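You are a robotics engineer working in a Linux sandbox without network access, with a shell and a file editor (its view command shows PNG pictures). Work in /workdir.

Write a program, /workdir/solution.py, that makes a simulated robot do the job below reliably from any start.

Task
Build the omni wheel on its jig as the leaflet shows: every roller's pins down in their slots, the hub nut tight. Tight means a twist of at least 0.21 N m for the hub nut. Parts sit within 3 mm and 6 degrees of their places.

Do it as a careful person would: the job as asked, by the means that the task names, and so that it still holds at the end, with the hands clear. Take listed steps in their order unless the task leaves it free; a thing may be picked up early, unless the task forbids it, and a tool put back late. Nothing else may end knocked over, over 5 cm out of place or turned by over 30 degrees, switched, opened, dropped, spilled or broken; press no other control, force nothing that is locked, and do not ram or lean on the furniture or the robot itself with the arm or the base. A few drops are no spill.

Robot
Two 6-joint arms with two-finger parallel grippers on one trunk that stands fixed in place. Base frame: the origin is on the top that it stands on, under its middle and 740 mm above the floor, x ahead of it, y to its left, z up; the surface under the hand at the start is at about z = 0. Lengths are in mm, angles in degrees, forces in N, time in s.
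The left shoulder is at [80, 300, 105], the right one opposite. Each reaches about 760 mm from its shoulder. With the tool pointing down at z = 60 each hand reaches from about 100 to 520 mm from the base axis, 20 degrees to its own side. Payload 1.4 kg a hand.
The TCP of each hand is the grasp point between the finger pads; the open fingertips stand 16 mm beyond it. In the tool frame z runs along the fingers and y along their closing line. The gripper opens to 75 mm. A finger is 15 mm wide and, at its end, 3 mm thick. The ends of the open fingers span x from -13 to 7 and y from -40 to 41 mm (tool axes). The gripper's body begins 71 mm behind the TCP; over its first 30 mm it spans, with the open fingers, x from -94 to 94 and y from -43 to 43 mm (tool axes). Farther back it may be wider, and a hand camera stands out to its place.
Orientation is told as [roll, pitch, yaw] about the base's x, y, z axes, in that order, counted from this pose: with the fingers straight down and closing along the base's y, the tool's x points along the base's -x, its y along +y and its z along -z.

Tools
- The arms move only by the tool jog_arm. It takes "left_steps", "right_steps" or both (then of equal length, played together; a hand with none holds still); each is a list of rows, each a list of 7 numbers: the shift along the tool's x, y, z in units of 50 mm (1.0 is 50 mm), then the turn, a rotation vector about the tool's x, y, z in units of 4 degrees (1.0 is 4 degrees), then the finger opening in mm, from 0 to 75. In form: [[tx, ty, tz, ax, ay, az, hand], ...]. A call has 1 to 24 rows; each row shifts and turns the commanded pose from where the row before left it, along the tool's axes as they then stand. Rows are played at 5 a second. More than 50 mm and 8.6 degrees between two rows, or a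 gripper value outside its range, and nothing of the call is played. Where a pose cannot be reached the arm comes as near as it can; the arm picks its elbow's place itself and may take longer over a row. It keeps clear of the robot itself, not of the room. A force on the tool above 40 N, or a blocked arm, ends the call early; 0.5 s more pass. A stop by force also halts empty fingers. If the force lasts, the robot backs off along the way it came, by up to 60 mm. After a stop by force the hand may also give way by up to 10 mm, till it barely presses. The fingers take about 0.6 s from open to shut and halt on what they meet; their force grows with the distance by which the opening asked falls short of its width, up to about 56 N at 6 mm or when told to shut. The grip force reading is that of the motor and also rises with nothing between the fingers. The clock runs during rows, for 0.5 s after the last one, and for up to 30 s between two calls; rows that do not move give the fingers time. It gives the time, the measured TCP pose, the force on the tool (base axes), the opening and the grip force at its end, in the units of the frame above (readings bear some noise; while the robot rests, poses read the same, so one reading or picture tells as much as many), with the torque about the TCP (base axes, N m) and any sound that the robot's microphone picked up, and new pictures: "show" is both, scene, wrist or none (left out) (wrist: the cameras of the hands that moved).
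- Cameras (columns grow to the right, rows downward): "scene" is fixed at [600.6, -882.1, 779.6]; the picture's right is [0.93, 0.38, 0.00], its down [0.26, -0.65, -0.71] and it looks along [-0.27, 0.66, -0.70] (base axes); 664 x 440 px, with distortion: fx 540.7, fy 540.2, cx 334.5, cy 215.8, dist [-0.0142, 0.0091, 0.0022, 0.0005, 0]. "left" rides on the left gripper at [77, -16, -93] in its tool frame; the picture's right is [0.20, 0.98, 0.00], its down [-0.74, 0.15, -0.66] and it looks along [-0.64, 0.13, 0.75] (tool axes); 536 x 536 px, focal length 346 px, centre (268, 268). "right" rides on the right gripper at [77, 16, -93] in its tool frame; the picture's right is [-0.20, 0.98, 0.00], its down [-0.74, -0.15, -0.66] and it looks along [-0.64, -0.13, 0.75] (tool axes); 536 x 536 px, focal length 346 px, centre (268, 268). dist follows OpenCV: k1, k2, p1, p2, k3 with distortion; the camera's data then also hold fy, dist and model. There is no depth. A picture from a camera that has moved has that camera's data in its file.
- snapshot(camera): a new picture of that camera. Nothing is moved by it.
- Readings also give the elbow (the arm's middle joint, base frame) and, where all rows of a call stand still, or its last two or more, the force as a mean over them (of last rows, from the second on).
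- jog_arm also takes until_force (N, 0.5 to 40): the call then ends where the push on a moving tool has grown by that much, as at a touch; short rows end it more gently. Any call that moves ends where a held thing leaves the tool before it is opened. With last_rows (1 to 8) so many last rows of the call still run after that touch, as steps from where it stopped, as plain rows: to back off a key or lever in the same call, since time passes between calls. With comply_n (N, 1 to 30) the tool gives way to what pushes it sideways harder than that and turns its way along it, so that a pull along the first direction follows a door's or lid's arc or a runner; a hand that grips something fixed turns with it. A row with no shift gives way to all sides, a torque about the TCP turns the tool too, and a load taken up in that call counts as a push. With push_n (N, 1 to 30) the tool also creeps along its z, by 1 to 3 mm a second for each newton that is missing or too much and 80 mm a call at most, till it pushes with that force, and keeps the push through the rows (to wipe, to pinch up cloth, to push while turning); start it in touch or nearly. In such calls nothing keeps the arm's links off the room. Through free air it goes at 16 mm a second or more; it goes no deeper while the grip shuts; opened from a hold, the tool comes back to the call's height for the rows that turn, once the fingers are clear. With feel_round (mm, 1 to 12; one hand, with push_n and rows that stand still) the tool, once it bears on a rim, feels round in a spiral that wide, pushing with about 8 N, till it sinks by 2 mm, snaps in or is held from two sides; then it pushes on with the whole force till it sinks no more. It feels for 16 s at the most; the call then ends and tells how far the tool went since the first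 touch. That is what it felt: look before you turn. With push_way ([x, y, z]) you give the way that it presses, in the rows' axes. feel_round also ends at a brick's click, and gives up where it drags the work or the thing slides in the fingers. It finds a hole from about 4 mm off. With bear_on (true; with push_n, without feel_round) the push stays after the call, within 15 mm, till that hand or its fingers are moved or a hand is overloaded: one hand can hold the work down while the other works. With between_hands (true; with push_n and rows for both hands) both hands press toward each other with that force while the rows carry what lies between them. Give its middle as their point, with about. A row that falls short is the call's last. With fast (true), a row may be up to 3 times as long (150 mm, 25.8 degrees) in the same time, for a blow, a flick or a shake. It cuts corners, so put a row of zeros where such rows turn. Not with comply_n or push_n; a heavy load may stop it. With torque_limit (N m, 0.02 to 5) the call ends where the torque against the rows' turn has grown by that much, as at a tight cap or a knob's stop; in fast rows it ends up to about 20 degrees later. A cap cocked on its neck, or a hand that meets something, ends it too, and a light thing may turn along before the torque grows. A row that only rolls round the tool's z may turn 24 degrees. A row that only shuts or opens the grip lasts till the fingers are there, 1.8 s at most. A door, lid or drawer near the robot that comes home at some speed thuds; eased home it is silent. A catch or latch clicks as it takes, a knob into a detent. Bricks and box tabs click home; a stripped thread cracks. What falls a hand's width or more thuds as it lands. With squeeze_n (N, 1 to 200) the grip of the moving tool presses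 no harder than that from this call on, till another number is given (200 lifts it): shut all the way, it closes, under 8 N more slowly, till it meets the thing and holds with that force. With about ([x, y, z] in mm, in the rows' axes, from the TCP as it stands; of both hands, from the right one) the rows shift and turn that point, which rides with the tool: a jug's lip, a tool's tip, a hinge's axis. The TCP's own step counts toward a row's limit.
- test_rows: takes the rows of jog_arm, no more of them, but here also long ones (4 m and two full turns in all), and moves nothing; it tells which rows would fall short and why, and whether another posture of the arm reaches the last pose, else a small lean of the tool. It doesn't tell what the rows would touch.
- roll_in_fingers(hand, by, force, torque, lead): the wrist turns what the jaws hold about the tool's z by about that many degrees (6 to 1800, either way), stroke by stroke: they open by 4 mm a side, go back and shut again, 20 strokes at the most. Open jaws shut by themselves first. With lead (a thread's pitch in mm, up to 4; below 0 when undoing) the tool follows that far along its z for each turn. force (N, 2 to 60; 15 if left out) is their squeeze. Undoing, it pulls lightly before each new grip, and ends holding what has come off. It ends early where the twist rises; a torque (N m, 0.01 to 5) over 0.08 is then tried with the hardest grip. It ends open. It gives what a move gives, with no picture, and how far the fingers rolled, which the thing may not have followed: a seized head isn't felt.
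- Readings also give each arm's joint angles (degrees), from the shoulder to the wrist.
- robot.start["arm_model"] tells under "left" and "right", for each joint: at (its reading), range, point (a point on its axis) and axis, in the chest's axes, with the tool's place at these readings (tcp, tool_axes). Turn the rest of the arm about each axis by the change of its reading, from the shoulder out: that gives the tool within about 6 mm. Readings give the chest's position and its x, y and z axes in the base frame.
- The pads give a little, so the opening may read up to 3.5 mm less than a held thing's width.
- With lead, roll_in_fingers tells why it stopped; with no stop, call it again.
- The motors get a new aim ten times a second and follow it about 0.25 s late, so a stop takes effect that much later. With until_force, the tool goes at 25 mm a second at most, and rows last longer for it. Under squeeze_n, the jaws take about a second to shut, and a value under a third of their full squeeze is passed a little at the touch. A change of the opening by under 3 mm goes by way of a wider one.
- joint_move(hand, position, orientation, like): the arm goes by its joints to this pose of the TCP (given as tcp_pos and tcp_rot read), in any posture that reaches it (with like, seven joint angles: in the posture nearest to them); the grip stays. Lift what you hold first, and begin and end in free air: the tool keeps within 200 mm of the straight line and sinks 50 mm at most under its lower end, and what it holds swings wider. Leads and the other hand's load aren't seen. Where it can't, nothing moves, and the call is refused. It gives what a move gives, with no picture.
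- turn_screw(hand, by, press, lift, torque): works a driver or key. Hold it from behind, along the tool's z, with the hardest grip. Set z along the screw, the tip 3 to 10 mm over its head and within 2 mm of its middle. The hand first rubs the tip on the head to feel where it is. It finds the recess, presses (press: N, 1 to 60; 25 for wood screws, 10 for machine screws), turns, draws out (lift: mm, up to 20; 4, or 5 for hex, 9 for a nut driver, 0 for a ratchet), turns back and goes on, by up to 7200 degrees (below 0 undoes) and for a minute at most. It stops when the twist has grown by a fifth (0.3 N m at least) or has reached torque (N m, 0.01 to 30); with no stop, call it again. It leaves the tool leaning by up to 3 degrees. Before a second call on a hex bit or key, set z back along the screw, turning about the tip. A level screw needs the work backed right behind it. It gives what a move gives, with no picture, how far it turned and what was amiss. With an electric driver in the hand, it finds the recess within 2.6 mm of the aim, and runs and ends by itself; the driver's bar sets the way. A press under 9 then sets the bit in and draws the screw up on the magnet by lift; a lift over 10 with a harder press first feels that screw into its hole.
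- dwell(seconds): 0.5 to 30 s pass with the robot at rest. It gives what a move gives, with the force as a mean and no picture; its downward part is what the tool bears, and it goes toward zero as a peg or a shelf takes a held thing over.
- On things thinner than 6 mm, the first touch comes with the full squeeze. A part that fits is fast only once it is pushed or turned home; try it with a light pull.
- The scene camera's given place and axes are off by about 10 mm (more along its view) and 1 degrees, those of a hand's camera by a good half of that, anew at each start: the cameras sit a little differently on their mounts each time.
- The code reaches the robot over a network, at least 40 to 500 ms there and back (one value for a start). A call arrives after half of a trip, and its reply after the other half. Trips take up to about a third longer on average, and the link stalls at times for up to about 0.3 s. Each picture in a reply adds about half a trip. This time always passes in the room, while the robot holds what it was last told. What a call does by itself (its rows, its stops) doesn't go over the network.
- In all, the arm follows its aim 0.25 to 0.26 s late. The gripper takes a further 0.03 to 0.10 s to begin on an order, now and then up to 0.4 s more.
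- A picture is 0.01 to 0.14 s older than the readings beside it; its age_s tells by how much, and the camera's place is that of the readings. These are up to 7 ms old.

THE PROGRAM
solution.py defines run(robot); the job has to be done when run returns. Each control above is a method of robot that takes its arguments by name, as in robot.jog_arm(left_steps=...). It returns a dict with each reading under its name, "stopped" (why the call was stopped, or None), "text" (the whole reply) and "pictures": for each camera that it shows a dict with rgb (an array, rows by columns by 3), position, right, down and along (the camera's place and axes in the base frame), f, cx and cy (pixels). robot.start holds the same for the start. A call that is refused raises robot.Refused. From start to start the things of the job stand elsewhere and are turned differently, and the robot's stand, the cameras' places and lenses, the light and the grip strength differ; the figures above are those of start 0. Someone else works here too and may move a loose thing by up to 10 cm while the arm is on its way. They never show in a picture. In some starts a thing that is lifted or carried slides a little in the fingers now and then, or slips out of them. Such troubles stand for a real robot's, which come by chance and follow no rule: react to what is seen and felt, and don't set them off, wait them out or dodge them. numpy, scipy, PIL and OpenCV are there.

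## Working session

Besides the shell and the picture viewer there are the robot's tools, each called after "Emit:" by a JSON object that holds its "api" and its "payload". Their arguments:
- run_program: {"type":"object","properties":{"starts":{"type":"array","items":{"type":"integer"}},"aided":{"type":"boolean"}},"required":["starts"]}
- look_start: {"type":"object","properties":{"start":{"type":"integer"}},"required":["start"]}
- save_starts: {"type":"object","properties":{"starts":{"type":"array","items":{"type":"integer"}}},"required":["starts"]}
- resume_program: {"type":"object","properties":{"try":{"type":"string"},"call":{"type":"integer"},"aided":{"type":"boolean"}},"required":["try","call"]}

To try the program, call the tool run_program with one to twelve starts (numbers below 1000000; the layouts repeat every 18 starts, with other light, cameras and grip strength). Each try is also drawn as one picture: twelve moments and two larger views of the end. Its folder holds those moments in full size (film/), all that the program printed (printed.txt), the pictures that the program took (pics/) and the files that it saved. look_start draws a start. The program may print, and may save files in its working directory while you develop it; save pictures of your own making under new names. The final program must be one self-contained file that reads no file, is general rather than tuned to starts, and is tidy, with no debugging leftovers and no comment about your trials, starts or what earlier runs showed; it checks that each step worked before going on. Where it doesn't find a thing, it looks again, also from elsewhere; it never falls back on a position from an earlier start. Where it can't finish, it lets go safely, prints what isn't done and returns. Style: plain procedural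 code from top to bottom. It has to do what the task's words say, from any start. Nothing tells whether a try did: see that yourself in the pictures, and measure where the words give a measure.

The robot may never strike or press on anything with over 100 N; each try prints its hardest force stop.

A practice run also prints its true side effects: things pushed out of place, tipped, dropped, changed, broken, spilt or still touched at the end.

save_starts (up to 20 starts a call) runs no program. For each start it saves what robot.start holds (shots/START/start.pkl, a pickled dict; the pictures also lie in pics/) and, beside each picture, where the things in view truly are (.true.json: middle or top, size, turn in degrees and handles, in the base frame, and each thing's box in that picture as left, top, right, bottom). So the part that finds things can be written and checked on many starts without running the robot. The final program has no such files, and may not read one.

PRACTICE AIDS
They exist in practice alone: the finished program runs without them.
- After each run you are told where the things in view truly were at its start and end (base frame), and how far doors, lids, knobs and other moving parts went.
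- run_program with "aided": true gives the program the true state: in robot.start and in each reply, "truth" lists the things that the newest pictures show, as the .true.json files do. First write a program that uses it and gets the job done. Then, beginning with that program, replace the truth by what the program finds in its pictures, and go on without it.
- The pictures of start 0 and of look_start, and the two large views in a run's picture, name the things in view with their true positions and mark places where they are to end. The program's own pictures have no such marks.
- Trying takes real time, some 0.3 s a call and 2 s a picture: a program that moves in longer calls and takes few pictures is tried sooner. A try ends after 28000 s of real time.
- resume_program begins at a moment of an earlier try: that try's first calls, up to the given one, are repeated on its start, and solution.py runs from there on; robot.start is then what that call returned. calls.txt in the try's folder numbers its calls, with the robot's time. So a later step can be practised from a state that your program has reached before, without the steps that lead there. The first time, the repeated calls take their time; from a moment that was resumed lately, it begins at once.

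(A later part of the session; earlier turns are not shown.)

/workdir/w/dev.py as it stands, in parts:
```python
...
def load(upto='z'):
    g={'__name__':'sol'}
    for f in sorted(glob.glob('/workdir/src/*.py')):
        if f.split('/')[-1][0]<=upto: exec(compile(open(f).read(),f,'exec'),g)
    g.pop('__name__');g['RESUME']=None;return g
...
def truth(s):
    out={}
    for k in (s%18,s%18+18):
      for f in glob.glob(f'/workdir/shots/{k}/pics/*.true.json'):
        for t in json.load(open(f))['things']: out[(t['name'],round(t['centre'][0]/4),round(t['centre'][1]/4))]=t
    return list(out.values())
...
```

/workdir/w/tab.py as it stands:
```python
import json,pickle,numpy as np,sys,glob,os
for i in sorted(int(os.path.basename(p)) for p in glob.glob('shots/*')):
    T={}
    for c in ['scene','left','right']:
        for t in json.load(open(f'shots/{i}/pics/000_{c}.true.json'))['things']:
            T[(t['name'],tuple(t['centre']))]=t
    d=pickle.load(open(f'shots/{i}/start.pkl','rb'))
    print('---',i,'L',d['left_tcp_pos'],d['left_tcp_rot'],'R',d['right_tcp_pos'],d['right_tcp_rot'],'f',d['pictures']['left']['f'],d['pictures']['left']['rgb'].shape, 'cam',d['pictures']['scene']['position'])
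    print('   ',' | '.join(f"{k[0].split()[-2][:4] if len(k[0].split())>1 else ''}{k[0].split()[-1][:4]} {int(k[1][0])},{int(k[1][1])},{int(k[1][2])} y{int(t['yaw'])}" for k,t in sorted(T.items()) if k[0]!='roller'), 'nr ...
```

```bash
cd /workdir; cat src/g_job.py src/z_dbg.py; cat w/build.py w/show.py w/dev.py; ls runs runs/007_start0
```

```text
# ---------------------------------------------------------------- taking and putting

def see_loose(view, thing):
    """Measures a loose thing that the hand has come to. Tells whether it is where it was."""
    before = thing['pose']
    scan(view, (thing['kind'],))
    for other in WORLD['loose']:
        if other['kind'] == thing['kind'] and other is not thing and other['sure'] and apart(other['pose'], before) < 14:
            yaw = heading(inverse(before) @ other['pose'])
            period = {'roller': 180, 'nut': 1e-3}.get(thing['kind'], 72)
            thing['pose'] = other['pose'] @ turn(2, -period * np.round(yaw / period))
            WORLD['loose'] = [thing if t is other else t for t in WORLD['loose']]
            return abs(heading(inverse(before) @ thing['pose'])) < 12
    return False


def see_held(view):
    """Measures how the hand holds its load. Tells whether it is still there."""
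    held = ARM[view['hand']]['held']
    if ARM[view['hand']]['opening'] < WIDTH[held['kind']] - 7:
        return False
    guess = view['tool'] @ held['pose']
    if held['kind'] == 'roller':
        fits = [fit_roller(view, guess @ turn(1, pitch), [4, 1.5, 4, 0.1, 5, 2], True, spans) for pitch, spans in
                ((0, (5, 3, 2)), (0, (14, 9, 5, 3, 2)), (15, (14, 9, 5, 3, 2)), (-15, (14, 9, 5, 3, 2)))]
        pose, share = max(fits, key=lambda f: round(f[1], 1))
        sketch(view, pose, roller_outline(view, True), f'held {share:.2f}')  #DBG
        pose = upright(pose, -view['tool'][:3, 2]) if share > 0.6 else None
    else:
        pose = fit_shape(view, held['kind'], guess)
        pose = fit_shape(view, held['kind'], guess, rough=True) if pose is None else pose
    if pose is not None:
        held['pose'] = inverse(view['tool']) @ pose
    return pose is not None


def settle_on(robot, hand, target, point, tolerance, rounds=3):
    """Trims the posture, by the readings, until a frame on the tool is at the target."""
    for _ in range(rounds):
        miss = to_step(inverse(target) @ tool_now(hand) @ point)
        if np.hypot(*miss[:2]) < tolerance and abs(miss[2]) < 1.6 * tolerance and abs(miss[5]) < 2 * tolerance:
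            return
        glide(robot, hand, [solve(hand, target, point, SHOULDER_AND_WRIST if abs(miss[2]) > tolerance else WRIST)])


def take(robot, hand, thing, hold):
    """Picks a thing up. Tells whether the hand now holds it."""
    kind, arm = thing['kind'], ARM[hand]
    held = holds(kind)[0][hold]
    tools, cost = (a[hold] for a in take_costs(hand, thing))
    spin = cost.argmin()
    opening = WIDTH[kind] + (11 if kind == 'roller' else 16)
    grip = inverse(resting(thing)) @ tools[spin]
    hover = next(q for q in posture_for(hand, tools[spin] @ shift(0, 0, -np.arange(44, 27, -4))) if slack(hand, q) > 2)
    if not travel(robot, hand, hover, opening):
        thing['failed'] += 1
        return False
    for back in (20, 0):
        if not see_loose(look(robot, hand), thing):
            log('take: not where it was')  #DBG
            return False
        place = thing['pose'] if lean(thing['pose']) > 7 else level(thing['pose'], thing['pose'][2, 3])
        log('take', kind, to_step(inverse(place @ grip @ held) @ tool_now(hand) @ held), 'at', place[:3, 3], thing['pose'][2, :3])  #DBG
        goal = place @ grip @ shift(0, 0, -back)
        move(robot, hand, goal)
    point = inverse(grip)
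    pivot = shift(*(point @ [0, 0, 0 if kind == 'roller' else -held[2, 3] + 11, 1])[:3]) @ shift(*-point[:3, 3]) @ point
    log('take arrived', to_step(inverse(goal @ pivot) @ tool_now(hand) @ pivot))  #DBG
    settle_on(robot, hand, goal @ pivot, pivot, 0.9)
    log('take settled', to_step(inverse(goal @ pivot) @ tool_now(hand) @ pivot))  #DBG
    set_grip(robot, hand, 0, squeeze_n=SQUEEZE[kind])
    WORLD['loose'] = [t for t in WORLD['loose'] if t is not thing]
    arm['held'] = {'kind': kind, 'pose': held}
    move(robot, hand, shift(0, 0, 22) @ tool_now(hand))
    if see_held(look(robot, hand)):
        log('held', arm['opening'], to_step(inverse(held) @ arm['held']['pose']))  #DBG
        return True
    log('take: not held', arm['opening'])  #DBG
    return False


def put_roller(robot, hand, layer, k):
    """Lowers the held roller into its slots."""
    arm = ARM[hand]
    place = WORLD['wheel'] @ seat(layer, k)
    tools, cost = (a[0] for a in put_costs(hand, 'roller', place, arm['held']['pose'][None]))
    if not np.isfinite(cost.min()):
        raise RuntimeError('no way to put')
    spin = spins('roller')[0][cost.argmin()]
    slot = seat(layer, k) @ turn(2, heading(spin))
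    if not travel(robot, hand, posture_for(hand, shift(0, 0, 22) @ tools[cost.argmin()])):
        raise RuntimeError('no way')

    def measure(tag):
        view = look(robot, hand)
        wheel = see_wheel(view)
        if not see_held(view) or wheel is None:
            raise RuntimeError('lost')
        target = wheel @ slot
        point = inverse(view['tool']) @ upright(view['tool'] @ arm['held']['pose'], target[:3, 2])
        miss = to_step(inverse(target) @ view['tool'] @ point)
        log(tag, miss, 'held', arm['held']['pose'][:3, 3], 'wheel', to_step(wheel), arm['force'])  #DBG
        return target, point, miss

    target, point, miss = measure('hover')
    move(robot, hand, target @ shift(0, 0, 15) @ inverse(point))
    for _ in range(4):
        target, point, miss = measure('near')
        if max(abs(miss[0]), abs(miss[1])) < 0.3 and abs(miss[5]) < 1:
            break
        glide(robot, hand, [solve(hand, target @ shift(0, 0, miss[2]), point, WRIST)])
    for depth in (7, -1):
        glide(robot, hand, [solve(hand, target @ shift(0, 0, depth), point, SHOULDER_AND_WRIST)])
        target, point, miss = measure(f'down{depth}')
    for _ in range(4):
        if miss[2] < 1.0:
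            break
        glide(robot, hand, [solve(hand, target @ shift(0, 0, -2), point, SHOULDER_AND_WRIST)], shake=np.array([0, 0, 0, 1, 1.2, 1.5]))
        target, point, miss = measure('wiggle')
    set_grip(robot, hand, 29, 3)
    arm['held'] = None
    move(robot, hand, tool_now(hand) @ shift(0, 0, -28))
    view = look(robot, hand)
    wheel = see_wheel(view)
    pose, share = fit_roller(view, wheel @ slot, [4, 4, 6, 0.1, 8, 5])
    sketch(view, pose, roller_outline(view), f'seated {share:.2f}')  #DBG
    log('SEATED', layer, k, to_step(inverse(wheel @ slot) @ pose), share)  #DBG
    WORLD['seated'].append((layer, k))


def fill_layer(robot, layer):
    for _ in range(14):
        empty = [k for k in range(5) if (layer, k) not in WORLD['seated']]
        if not empty:
            return
        checkpoint(robot, f'roller{layer}{5 - len(empty)}')  #DBG
        plans = plan_transfer(find_loose(robot, 'roller'), [WORLD['wheel'] @ seat(layer, k) for k in empty])
        cost, hand, thing, hold, index = min(plans, key=lambda plan: plan[0])
        log('PLAN', cost, hand, thing['pose'][:3, 3], hold, empty[index])  #DBG
        calibrate(robot, hand)
        park(robot, HANDS[hand == 'left'])
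        if take(robot, hand, thing, hold):
            put_roller(robot, hand, layer, empty[index])


def set_up(robot):
    """Reads the start, finds each hand's camera on its mount and the leaflet, and lifts the hands."""
    start, scene = robot.start, robot.start['pictures']['scene']
    WORLD.update(leaflet=None, wheel=None, stage='hub', seated=[], loose=[], cradles=[], edges={},
                 gain=colour_gain(scene), scene_fix=np.eye(4), camera=np.array(scene['position'], float))
    for hand in HANDS:
        picture, opening = start['pictures'][hand], start[hand + '_opening']
        gain = colour_gain(picture)
        eye, _ = find_eye(make_view(picture, gain, camera_pose(picture)), read_pose(start, hand), opening)
        ARM[hand] = {'eye': eye, 'gain': gain, 'offset': np.zeros(6), 'grip': 75.0, 'held': None,
                     'parked': False, 'calibrated': False}
        take_aim(start, hand)
    note(start)
    WORLD['leaflet'] = find_leaflet(scene_view(scene))[1]
    for hand in HANDS:
        glide(robot, hand, [raised(hand, posture_now(hand), 175)])


def run(robot):
    robot = watch(robot)  #DBG
    try:
        if not resumed(robot):  #DBG
          set_up(robot)
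          find_wheel(robot)
        fill_layer(robot, 0)
        checkpoint(robot, 'end')  #DBG
    finally:
        dump()  #DBG
import pickle as _pk, time as _tm, os as _os, copy as _cp  #DBG
MOVES = []; _LOG = []; _SK = {}; _ST = {'calls': 0, 'n': 0}  #DBG
np.set_printoptions(suppress=True, linewidth=200, precision=1, floatmode='fixed')  #DBG
def log(*a):  #DBG
    line = f"{WORLD.get('time', 0):6.1f} c{_ST['calls']} p{_ST['n']} " + ' '.join(f'{x:.2f}' if isinstance(x, (float, np.floating)) else str(x) for x in a)  #DBG
    with open('log.txt', 'a') as f: f.write(line + '\n')  #DBG
def sketch(view, pose, outline, tag):  #DBG
    if 'n' not in view: view['n'] = _ST['n']  #DBG
    _SK.setdefault(view['n'], []).append((tag, drawn(view, pose, outline)[1].astype('f2'), pose))  #DBG
class _Watch:  #DBG
    def __init__(s, r): s.r = r; s.start = r.start; s.Refused = r.Refused  #DBG
    def __getattr__(s, name):  #DBG
        def call(**kw):  #DBG
            _ST['calls'] += 1; out = getattr(s.r, name)(**kw)  #DBG
            if name == 'snapshot':  #DBG
                _ST['n'] += 1; pic = out['pictures'][kw['camera']]  #DBG
                cv2.imwrite(f"v{_ST['n']:03d}.png", pic['rgb'][..., ::-1])  #DBG
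                _LOG.append((_ST['n'], kw['camera'], {k: v for k, v in pic.items() if k != 'rgb'}, _cp.deepcopy(ARM), _cp.deepcopy({k: v for k, v in WORLD.items() if k != 'edges'})))  #DBG
            return out  #DBG
        return call  #DBG
def watch(robot): return _Watch(robot)  #DBG
def checkpoint(robot, tag):  #DBG
    log('CHECKPOINT', tag, f'cpu {_tm.process_time():.0f}'); _pk.dump((ARM, WORLD, _ST), open(f"cp{_ST['calls']}.pkl", 'wb')); dump()  #DBG
def resumed(robot):  #DBG
    if not RESUME: return False  #DBG
    a, w, s = _pk.loads(RESUME); ARM.update(a); WORLD.update(w); _ST.update(s); WORLD['edges'] = {}; return True  #DBG
def dump(): _pk.dump((MOVES, _LOG, _SK), open('dbg.pkl', 'wb'))  #DBG
import glob,sys,re,pickle
final=len(sys.argv)>1 and sys.argv[1]=='final'
src=''.join(open(f).read() for f in sorted(glob.glob('/workdir/src/*.py')))
if final:
    src=''.join(l for l in src.splitlines(True) if not l.rstrip().endswith('#DBG')).rstrip()+'\n'
else:
    res=None
    if len(sys.argv)>1:
        a,w,s=pickle.load(open(sys.argv[1],'rb'));w['edges']={};res=pickle.dumps((a,w,s))
    src+=f'RESUME = {res!r}\n'
open('/workdir/solution.py','w').write(src);compile(src,'solution.py','exec');print(len(src.splitlines()),'lines')
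import sys,pickle,cv2,numpy as np,glob
from dev import mont
run=glob.glob('/workdir/runs/'+sys.argv[1]+'*')[0];M,L,S=pickle.load(open(run+'/dbg.pkl','rb'))
idx=eval(sys.argv[2]);cols=int(sys.argv[3]) if len(sys.argv)>3 else 3
x0,y0,w,h,s=eval(sys.argv[4]) if len(sys.argv)>4 else (0,0,536,440,1)
ims=[]
for n in idx:
    im=cv2.imread(f'{run}/v{n:03d}.png');im=np.uint8(255*(im/255.)**.65)
    if im.shape[0]!=536: im=cv2.resize(im,(int(w*s),int(w*s*440/664)),interpolation=cv2.INTER_AREA)
    else: im=cv2.resize(im[y0:y0+h,x0:x0+w],None,fx=s,fy=s,interpolation=cv2.INTER_CUBIC if s>=1 else cv2.INTER_AREA)
    if len(sys.argv)<6:
      for tag,px,P in S.get(n,[]):
        for u in px.astype('f'): cv2.circle(im,tuple(np.int32((u-[x0,y0]+.5)*s).tolist()),0 if s<1.6 else 1,(0,255,0),-1)
    cv2.putText(im,f'{n} '+'|'.join(t[0] for t in S.get(n,[]))[:60],(3,14),0,.45,(0,255,255),1);ims.append(im)
mont(ims,cols)
import glob,pickle,json,numpy as np,cv2,sys,time
np.set_printoptions(suppress=True,linewidth=170,precision=2)
def load(upto='z'):
    g={'__name__':'sol'}
    for f in sorted(glob.glob('/workdir/src/*.py')):
        if f.split('/')[-1][0]<=upto: exec(compile(open(f).read(),f,'exec'),g)
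    g.pop('__name__');g['RESUME']=None;return g
def start(s): return pickle.load(open(f'/workdir/shots/{s}/start.pkl','rb'))
def truth(s):
    out={}
    for k in (s%18,s%18+18):
      for f in glob.glob(f'/workdir/shots/{k}/pics/*.true.json'):
        for t in json.load(open(f))['things']: out[(t['name'],round(t['centre'][0]/4),round(t['centre'][1]/4))]=t
    return list(out.values())
def mont(ims,cols,path='/workdir/w/a.png'):
    h=max(i.shape[0] for i in ims);w=max(i.shape[1] for i in ims);M=np.zeros(((len(ims)+cols-1)//cols*h,cols*w,3),np.uint8)
    for k,i in enumerate(ims): M[k//cols*h:k//cols*h+i.shape[0],k%cols*w:k%cols*w+i.shape[1]]=i
    cv2.imwrite(path,M)
runs:
002_start0
003_start0
005_start0
006_start0
006_start18
007_start0

runs/007_start0:
calls.txt
cp17.pkl
dbg.pkl
film
film.png
log.txt
pics
printed.txt
solution.py
v001.png
v002.png
v003.png
v004.png
v005.png
v006.png
v007.png
v008.png
v009.png
v010.png
v011.png
v012.png
v013.png
v014.png
v015.png
v016.png
v017.png
v018.png
v019.png
```

```bash
cd /workdir; cat runs/007_start0/log.txt; cd w; python3 show.py 007 "range(16,20)" 2 "(60,0,420,360,2)"
```

```text
   5.1 c2 p0 travel left [  0.0 -18.0 110.0  78.0   0.0   0.0] 1
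   7.0 c3 p0 travel right [-70.0 -18.0 110.0  78.0   0.0   0.0] 1
  10.6 c5 p1 travel right [ 13.0   6.0  78.0  80.0  -1.0 103.0] 1
  15.8 c7 p2 travel right [ 18.0   0.0  90.0  74.0  -2.0 103.0] 1
  18.3 c9 p3 travel right [12.0 25.0 74.0 81.0 -0.0 80.0] 1
  21.1 c11 p4 travel right [17.0 26.0 63.0 83.0 -1.0 31.0] 3
  25.0 c13 p5 travel right [ 27.0  31.0  66.0  75.0   1.0 -31.0] 1
  29.0 c15 p6 travel right [ 32.0  18.0  80.0  74.0   1.0 -80.0] 1
  32.3 c17 p7 calib right [-0.0  0.4 -0.7 -1.0 -1.7 -0.3  9.3 10.8  0.5] [[ 0.6  0.2 -0.6  0.7 -0.3 -0.1]
 [-0.3  1.2 -0.3 -0.1  0.0  0.2]
 [-0.7 -0.5  0.0 -0.1 -0.4 -0.3]
 [ 0.5 -0.9  0.7 -0.3 -0.1  0.1]]
  32.3 c17 p7 CHECKPOINT roller00 cpu 6
  32.3 c17 p7 travel right [ 42.0  -5.0 106.0  79.0   0.0 -61.0] 2
  36.7 c19 p8 travel right [ 22.0  -1.0 102.0  79.0   0.0 -79.0] 1
  39.3 c21 p9 travel right [  -1.0   25.0   74.0   65.0    2.0 -101.0] 1
  42.5 c23 p10 PLAN 0.00 right [ 221.1 -156.0   12.9] 2 3
  42.5 c23 p10 travel right [ 42.0  -1.0 119.0  63.0   0.0  -0.0] 1
  47.7 c25 p11 take roller [-0.5 -1.7 45.2 -0.1 -0.1 -0.7] at [ 220.6 -155.8   14.8] [ 0.0 -0.0  1.0]
  50.3 c27 p12 take roller [-1.0 -0.4 17.9 -0.1  0.4  0.2] at [ 220.4 -155.9   15.5] [ 0.0 -0.0  1.0]
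  52.8 c28 p12 take arrived [-0.0 -0.1 -1.4 -0.0  0.4 -0.1]
  52.8 c28 p12 take settled [-0.0 -0.1 -1.4 -0.0  0.4 -0.1]
  56.4 c31 p13 held 21.10 [-0.3 -0.2  2.2  0.0  0.8 -0.1]
  56.4 c31 p13 travel right [14.0 26.0 82.0 71.0  1.0 41.0] 2
  60.6 c33 p14 hover [-1.3  3.1 21.5  0.0 -0.4  0.5] held [-0.9 -0.3  8.1] wheel [ 422.8 -143.6   -0.8   -0.1   -0.0   27.1] [ 1.7  1.0 -0.3]
  62.7 c35 p15 near [-1.4  0.1 12.1  0.0 -0.8  0.4] held [-1.1 -0.3  8.3] wheel [ 422.3 -143.6   -0.8   -0.1    0.0   27.2] [ 0.4 -0.1 -0.5]
  64.9 c37 p16 near [ 0.1  0.5 12.1 -0.0 -0.2 -0.1] held [-0.9 -0.3  8.0] wheel [ 422.5 -142.8   -0.8   -0.1   -0.1   27.2] [ 1.4 -0.5 -1.1]
  67.0 c39 p17 near [-0.1  0.2 12.3  0.0  0.5 -0.1] held [-0.8 -0.3  7.8] wheel [ 422.6 -142.7   -0.8   -0.1   -0.1   27.2] [-0.4 -0.1 -0.2]
  69.1 c41 p18 down7 [ 1.3  1.0  6.3 -0.0  0.2  0.5] held [-1.1 -0.3  8.1] wheel [ 421.9 -142.3   -0.8   -0.1   -0.0   27.3] [-1.2  0.0 -0.3]
```

View /workdir/w/a.png

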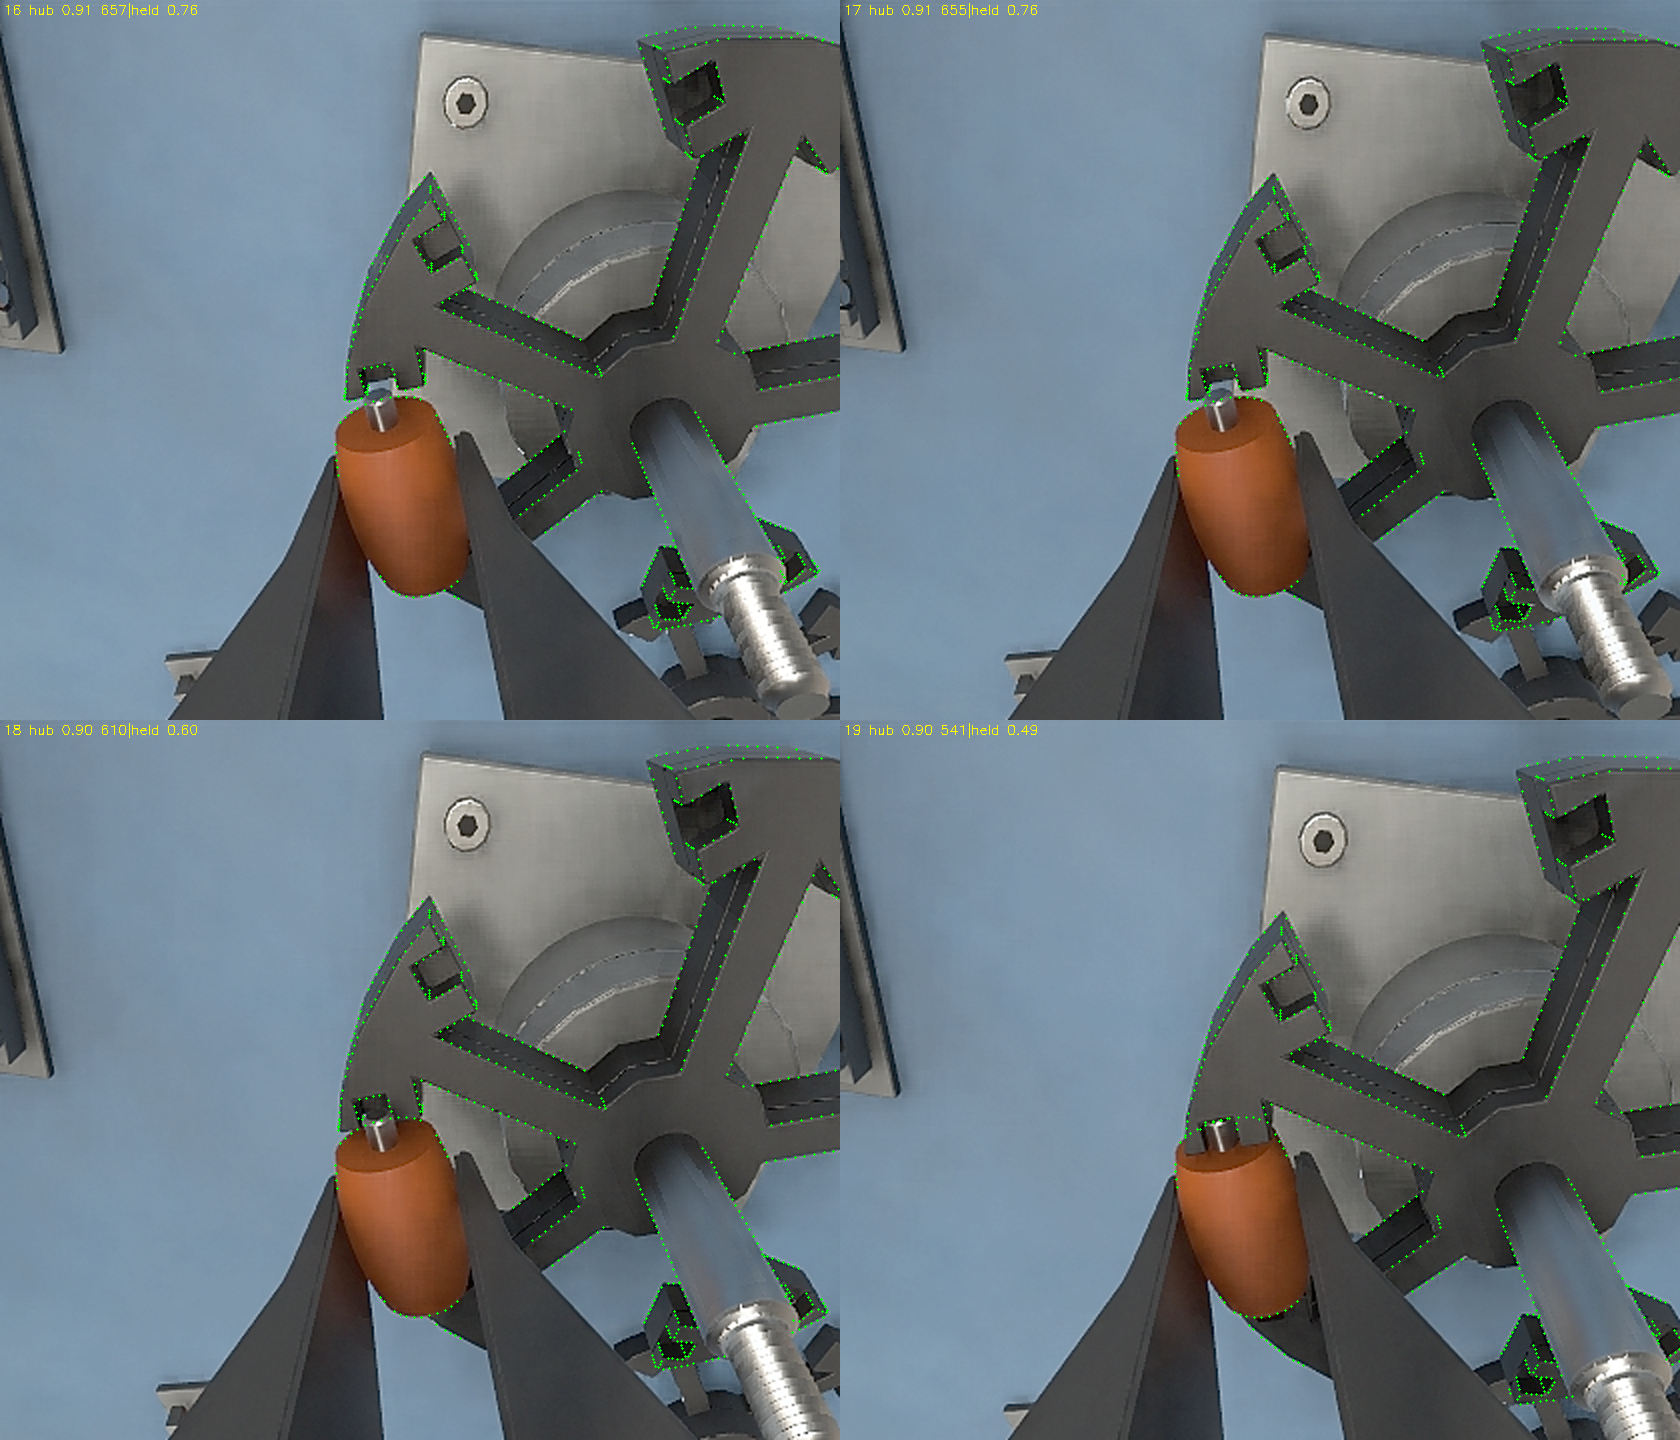

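```bash
cd /workdir/w; cat > mv.py <<'E'
import sys,pickle,glob,numpy as np
np.set_printoptions(suppress=True,linewidth=200,precision=2,floatmode='fixed')
for run in glob.glob('/workdir/runs/'+sys.argv[1]+'*'):
  M,L,S=pickle.load(open(run+'/dbg.pkl','rb'))
  for h,b,p,g,r,s,held in M: print(h[0],'step',np.round(g-p,1),'err',r-g,held or '', '' if s is None else 'shake')
E
python3 mv.py 007; cat t19.py; cat ../runs/007_start0/printed.txt | head -30
```

```text
l step [  0.00 -13.50   0.00   0.00   0.00   0.00] err [ 0.09 -0.42 -0.10 -0.18 -0.11 -0.00]  
r step [  0.00 -10.50   0.00   0.00   0.00   0.00] err [ 0.00  0.40 -0.38  0.29  0.00  0.00]  
l step [ 0.40 -7.90 10.10  1.60 -0.40  0.50] err [ 0.10 -0.18 -0.21  0.02  0.11  0.10]  
r step [-70.60 -33.40  36.80  -4.30   0.40  -0.60] err [-0.01 -0.31 -0.11  0.19  0.41  0.12]  
r step [ 82.70  23.90 -31.60   2.00  -1.90 102.80] err [ 0.23  0.44 -0.40  0.19 -0.17 -0.06]  
r step [ 5.10 -5.60 11.80 -6.40  0.10 -0.20] err [-0.07  0.21 -0.11 -0.08 -0.19  0.03]  
r step [ -6.20  24.80 -15.90   7.00   1.70 -22.90] err [-0.12  0.18 -0.06 -0.09 -0.09 -0.38]  
r step [0.00 0.00 0.00 0.00 0.00 0.00] err [-0.08 -0.48  0.91 -0.45  0.03  0.64]  
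r step [ 10.20   5.00   2.60  -7.50   1.40 -62.40] err [-0.17 -0.18  0.44  0.01  0.03  0.15]  
r step [  4.90 -12.80  13.50  -0.90   0.70 -49.20] err [-0.08  0.08  0.04 -0.21  0.02  0.02]  
r step [ 10.20 -20.40  25.90   6.70   0.30  19.20] err [ 0.41 -0.28  0.29 -0.26  0.03  0.65]  
r step [-20.80   4.40  -4.20   0.00  -0.00 -18.60] err [-0.08  0.36  0.42 -0.22  0.22  0.04]  
r step [-22.30  25.40 -27.80 -14.00   1.70 -22.10] err [ 0.15  0.12  0.10 -0.34  0.01  0.12]  
r step [ 42.50 -26.40  44.20  -1.80  -1.90 100.70] err [-0.19 -0.31  0.28 -0.12  0.12 -0.20]  
r step [ 0.10  0.70  1.30 -2.00 -0.00 -0.10] err [ 0.01  0.21  0.18 -0.02  0.12 -0.05]  
r step [-0.00  0.70  1.40 -2.30 -0.10  0.10] err [-0.02  0.49 -0.09 -0.04  0.02  0.11]  
r step [-0.00 -0.90 -1.80  2.70  0.00 -0.00] err [-0.08 -0.19  0.11 -0.12 -0.00 -0.08] roller 
r step [ 0.00 13.50  0.00  0.00  0.00  0.00] err [ 0.54  0.08  0.10 -0.12  0.10  0.29] roller 
r step [-0.60  0.10  1.40 -1.20 -0.20 -0.10] err [ 0.25  0.08  0.52 -0.27  0.13  0.02] roller 
r step [ 0.00  0.00  0.00 -0.20  0.40  0.40] err [ 0.09  0.00  0.01 -0.21 -0.09 -0.04] roller 
r step [ 0.00  0.00  0.00  0.10  0.10 -0.10] err [ 0.01  0.03 -0.03 -0.04 -0.08 -0.09] roller 
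r step [ 0.00  0.90  0.00 -0.20  0.10 -0.10] err [ 0.08 -0.00  0.03 -0.27 -0.07 -0.12] roller 
r step [0.00 1.30 0.00 0.20 0.10 0.50] err [ 0.10  0.06  0.08  0.02  0.22 -0.00] roller 
from dev import *
import os;os.chdir('/tmp')
globals().update(g:=load())
def world(s):
    st=start(s);T=truth(s);WORLD.update(leaflet=None,wheel=None,stage='hub',seated=[],loose=[],cradles=[],edges={},camera=st['pictures']['scene']['position'],gain=colour_gain(st['pictures']['scene']),scene_fix=np.eye(4))
    for h in HANDS:
        p=st['pictures'][h];ARM[h]=dict(offset=np.zeros(6),held=None,eye=inverse(read_pose(st,h))@camera_pose(p),parked=False,grip=75.);take_aim(st,h)
    note(st);WORLD['leaflet']=find_leaflet(scene_view(st['pictures']['scene']))[1]
    for t in T:
        P=shift(*t['centre'][:2],0)@turn(2,t['yaw']);k={'middle spoke plate':'middle','cover plate':'cover','hub nut':'nut','roller':'roller'}.get(t['name'])
        if t['name']=='wheel hub': WORLD['wheel']=P
        if k=='roller': P=P@turn(2,90);WORLD['cradles'].append(P);P=P@shift(0,0,16)
        if k in('middle','cover'): P=P@turn(2,-36)
        if k and not any(apart(x['pose'],P)<10 for x in WORLD['loose']): WORLD['loose'].append(dict(kind=k,pose=P,sure=True,failed=0))
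def fakeglide(robot,h,c,*a,**k): ARM[h]['motors']=c[-1];return True
g['glide']=fakeglide
if __name__=='__main__':
  for s in eval(sys.argv[1]):
    world(s);t=time.time()
    for h in HANDS: ARM[h]['motors']=raised(h,posture_now(h),175)
    for h in HANDS: park(None,h)
    o=f"{s} park {ARM['left']['motors'][[0,1,5]]} {ARM['right']['motors'][[0,1,5]]} {time.time()-t:.1f}s\n   "
    def one(kind,places):
        th=[x for x in WORLD['loose'] if x['kind']==kind];pl=plan_transfer(th,places)
        if not pl: return None,' NONE'
        p=min(pl,key=lambda p:p[0]);WORLD['loose']=[x for x in WORLD['loose'] if x is not p[2]];return p,f' {p[1][0]}{p[0]:.0f}/{p[3]}'
    for layer in (0,1):
        for n in range(5):
            e=[k for k in range(5) if (layer,k) not in WORLD['seated']];p,x=one('roller',[WORLD['wheel']@seat(layer,k) for k in e]);o+=x
            WORLD['seated'].append((layer,e[p[4]] if p else e[0]))
        kind=('middle','cover')[layer];o+=' | '+kind+one(kind,[WORLD['wheel']@shift(0,0,55+layer*22.9)@turn(2,36)])[1]+' |';WORLD['stage']=kind
    print(o,'nut',one('nut',[WORLD['wheel']@shift(0,0,97.5)])[1],f'{time.time()-t:.1f}s')
Traceback (most recent call last):
  File "solution.py", line 1352, in run
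    fill_layer(robot, 0)
    ~~~~~~~~~~^^^^^^^^^^
  File "solution.py", line 1325, in fill_layer
    put_roller(robot, hand, layer, empty[index])
    ~~~~~~~~~~^^^^^^^^^^^^^^^^^^^^^^^^^^^^^^^^^^
  File "solution.py", line 1296, in put_roller
    target, point, miss = measure(f'down{depth}')
                          ~~~~~~~^^^^^^^^^^^^^^^^
  File "solution.py", line 1280, in measure
    raise RuntimeError('lost')
RuntimeError: lost
```

```bash
cd /workdir/w; time python3 t19.py "range(18)"; python3 tab.py | head -60
```

```text
0 park [  0.0 -18.0   0.0] [-70.0 -18.0   0.0] 0.0s
    r0/2 r0/2 r0/2 r0/2 r1/2 | middle r3/15 | r0/2 r0/2 r2/1 r3/3 r16/2 | cover r5/27 | nut  r5/5 3.2s
1 park [  0.0 -18.0   0.0] [-140.0  -18.0    0.0] 0.0s
    r0/2 r0/2 r0/2 r0/2 r0/2 | middle r6/34 | r0/2 r0/2 r0/2 r0/2 r0/2 | cover r0/2 | nut  r0/0 4.9s
2 park [100.0 -18.0   0.0] [ 10.0 -18.0   0.0] 0.0s
    l0/2 l0/2 l0/2 l0/2 l0/2 | middle l6/30 | l0/2 l0/2 l0/2 l0/2 l1/2 | cover l0/3 | nut  r8/8 4.6s
3 park [ 90.0 -18.0   0.0] [  0.0 -18.0   0.0] 0.0s
    l0/2 l0/2 l0/2 l0/2 l0/2 | middle l9/48 | l0/2 l0/2 l1/2 l1/2 l1/3 | cover l2/12 | nut  l1/0 5.6s
4 park [ 50.0 -18.0   0.0] [-20.0 -18.0   0.0] 0.0s
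    l0/2 l0/2 l0/2 l0/2 l0/2 | middle l2/17 | l0/2 l0/2 l1/2 l1/2 l1/3 | cover l2/12 | nut  l5/4 5.0s
5 park [ 20.0 -18.0   0.0] [130.0 -18.0  80.0] 3.2s
    r0/2 r0/2 l1/2 r2/2 r2/3 | middle NONE | l1/2 l3/4 l5/5 l9/1 NONE | cover r3/19 | nut  r4/3 7.3s
6 park [  0.0 -18.0   0.0] [-60.0 -18.0   0.0] 0.0s
    r0/2 r0/2 r0/2 r0/2 r0/2 | middle r2/16 | r0/2 r0/2 r0/2 r0/2 r0/2 | cover r1/1 | nut  r0/0 5.0s
7 park [ 60.0 -18.0   0.0] [-20.0 -18.0   0.0] 0.0s
    l0/2 l0/2 l0/2 l0/2 l0/2 | middle l3/18 | l0/2 l0/2 l1/2 l1/2 l30/2 | cover l2/13 | nut  l1/0 5.5s
8 park [-10.0 -18.0   0.0] [-80.0 -18.0   0.0] 0.0s
    r0/2 r0/2 r0/2 r0/2 r0/2 | middle r2/16 | r1/2 r1/2 r1/2 r2/2 r4/1 | cover r0/0 | nut  r0/0 4.5s
9 park [-10.0 -18.0   0.0] [-90.0 -18.0   0.0] 0.0s
    r0/2 r0/2 r0/2 r0/2 r0/2 | middle r2/9 | r0/2 r0/2 r1/1 r2/1 r6/2 | cover r0/5 | nut  r3/3 5.2s
10 park [-130.0  -18.0    0.0] [ 10.0 -18.0   0.0] 0.1s
    l0/2 l0/2 l0/2 l0/2 l0/2 | middle l3/23 | l0/2 l0/2 l1/2 l1/2 l7/2 | cover l2/4 | nut  r7/6 5.5s
11 park [  0.0 -18.0   0.0] [140.0 -18.0   0.0] 0.1s
    r0/2 r0/2 r0/2 r0/2 r0/2 | middle r2/15 | r0/2 r0/2 r0/2 r2/2 r19/0 | cover r2/14 | nut  r2/0 5.1s
12 park [ 10.0 -18.0   0.0] [-80.0 -18.0   0.0] 0.0s
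    r0/2 r0/2 r0/2 r0/2 r1/2 | middle r3/16 | r0/2 r0/2 r1/3 r1/1 r2/3 | cover r7/41 | nut  r5/3 4.2s
13 park [  0.0 -18.0   0.0] [-50.0 -18.0 -80.0] 0.0s
    r0/2 r0/2 r0/2 r0/2 r1/2 | middle r3/15 | r1/2 r2/3 r3/4 r13/8 r41/9 | cover r6/40 | nut  r2/2 3.5s
14 park [-10.0 -18.0   0.0] [-80.0 -18.0 -80.0] 0.0s
    r0/2 r0/2 r0/2 r0/2 r0/2 | middle r1/8 | r0/2 r0/2 r0/2 r0/2 r0/2 | cover r3/22 | nut  r0/0 4.5s
15 park [-130.0  -18.0   80.0] [-10.0 -18.0   0.0] 2.5s
    r0/2 l0/2 l1/3 r3/4 r6/6 | middle l4/18 | r2/2 r4/3 r11/5 r26/1 NONE | cover l3/18 | nut  NONE 5.7s
16 park [  0.0 -18.0   0.0] [-50.0 -18.0 -80.0] 0.0s
    r0/2 r0/2 r0/2 r0/2 r1/2 | middle r3/15 | r0/2 r0/2 r1/3 r1/1 r2/3 | cover r3/23 | nut  NONE 4.0s
17 park [ 70.0 -18.0   0.0] [  0.0 -18.0   0.0] 0.0s
    l0/2 l0/2 l0/2 l0/2 l0/2 | middle l2/13 | l0/2 l0/2 l0/2 l0/2 l0/2 | cover l0/3 | nut  l6/6 4.4s
real	1m40.541s
user	1m39.996s
sys	0m0.211s
```

```bash
cd /workdir/w; python3 - <<'E'
from dev import *
import collections
for s in (0,5,16):
    print(s,[(t['name'],np.round(t['centre']).astype(int).tolist()) for t in truth(s) if t['name']!='roller'])
print(collections.Counter(t['name'] for s in range(18) for t in truth(s)))
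print(json.dumps(truth(0)[:3]))
E
ls ../start0/pics; cat ../runs/007_start0/calls.txt | head -5 | cut -c1-200
```

```text
0 [('middle spoke plate', [311, -1, 16]), ('cover plate', [575, -194, 10]), ('hub nut', [614, -293, 8]), ('wheel hub', [416, -147, 72]), ('roller holder', [541, -376, 9]), ('roller holder', [246, -195, 9])]
5 [('middle spoke plate', [729, 2, 16]), ('cover plate', [202, -130, 10]), ('hub nut', [65, 81, 8]), ('leaflet', [355, -348, 133]), ('wheel hub', [401, -40, 72]), ('roller holder', [514, 136, 9])]
16 [('middle spoke plate', [341, -1, 16]), ('cover plate', [565, -299, 10]), ('hub nut', [777, -272, 8]), ('roller holder', [397, -378, 9]), ('wheel hub', [416, -147, 72]), ('roller holder', [206, -180, 9])]
Counter({'roller': 180, 'roller holder': 30, 'middle spoke plate': 18, 'cover plate': 18, 'hub nut': 18, 'wheel hub': 18, 'leaflet': 8})
[{"name": "middle spoke plate", "centre": [311.0, -1.0, 16.0], "size": [118.0, 117.0, 32.0], "yaw": 127.0, "tilt": 0, "foot_top_z": [0.0, 32.0]}, {"name": "cover plate", "centre": [575.0, -194.0, 10.0], "size": [115.0, 117.0, 20.0], "yaw": -48.0, "tilt": 0, "foot_top_z": [0.0, 20.0]}, {"name": "roller", "centre": [183.0, -127.0, 16.0], "size": [22.0, 22.0, 44.0], "yaw": -47.0, "tilt": 90, "foot_top_z": [5.0, 27.0]}]
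000_left.json
000_left.png
000_right.json
000_right.png
000_scene.json
000_scene.png
1 3.2 s jog_arm
2 5.1 s jog_arm
3 7.0 s jog_arm
4 10.6 s jog_arm
5 10.8 s snapshot
```

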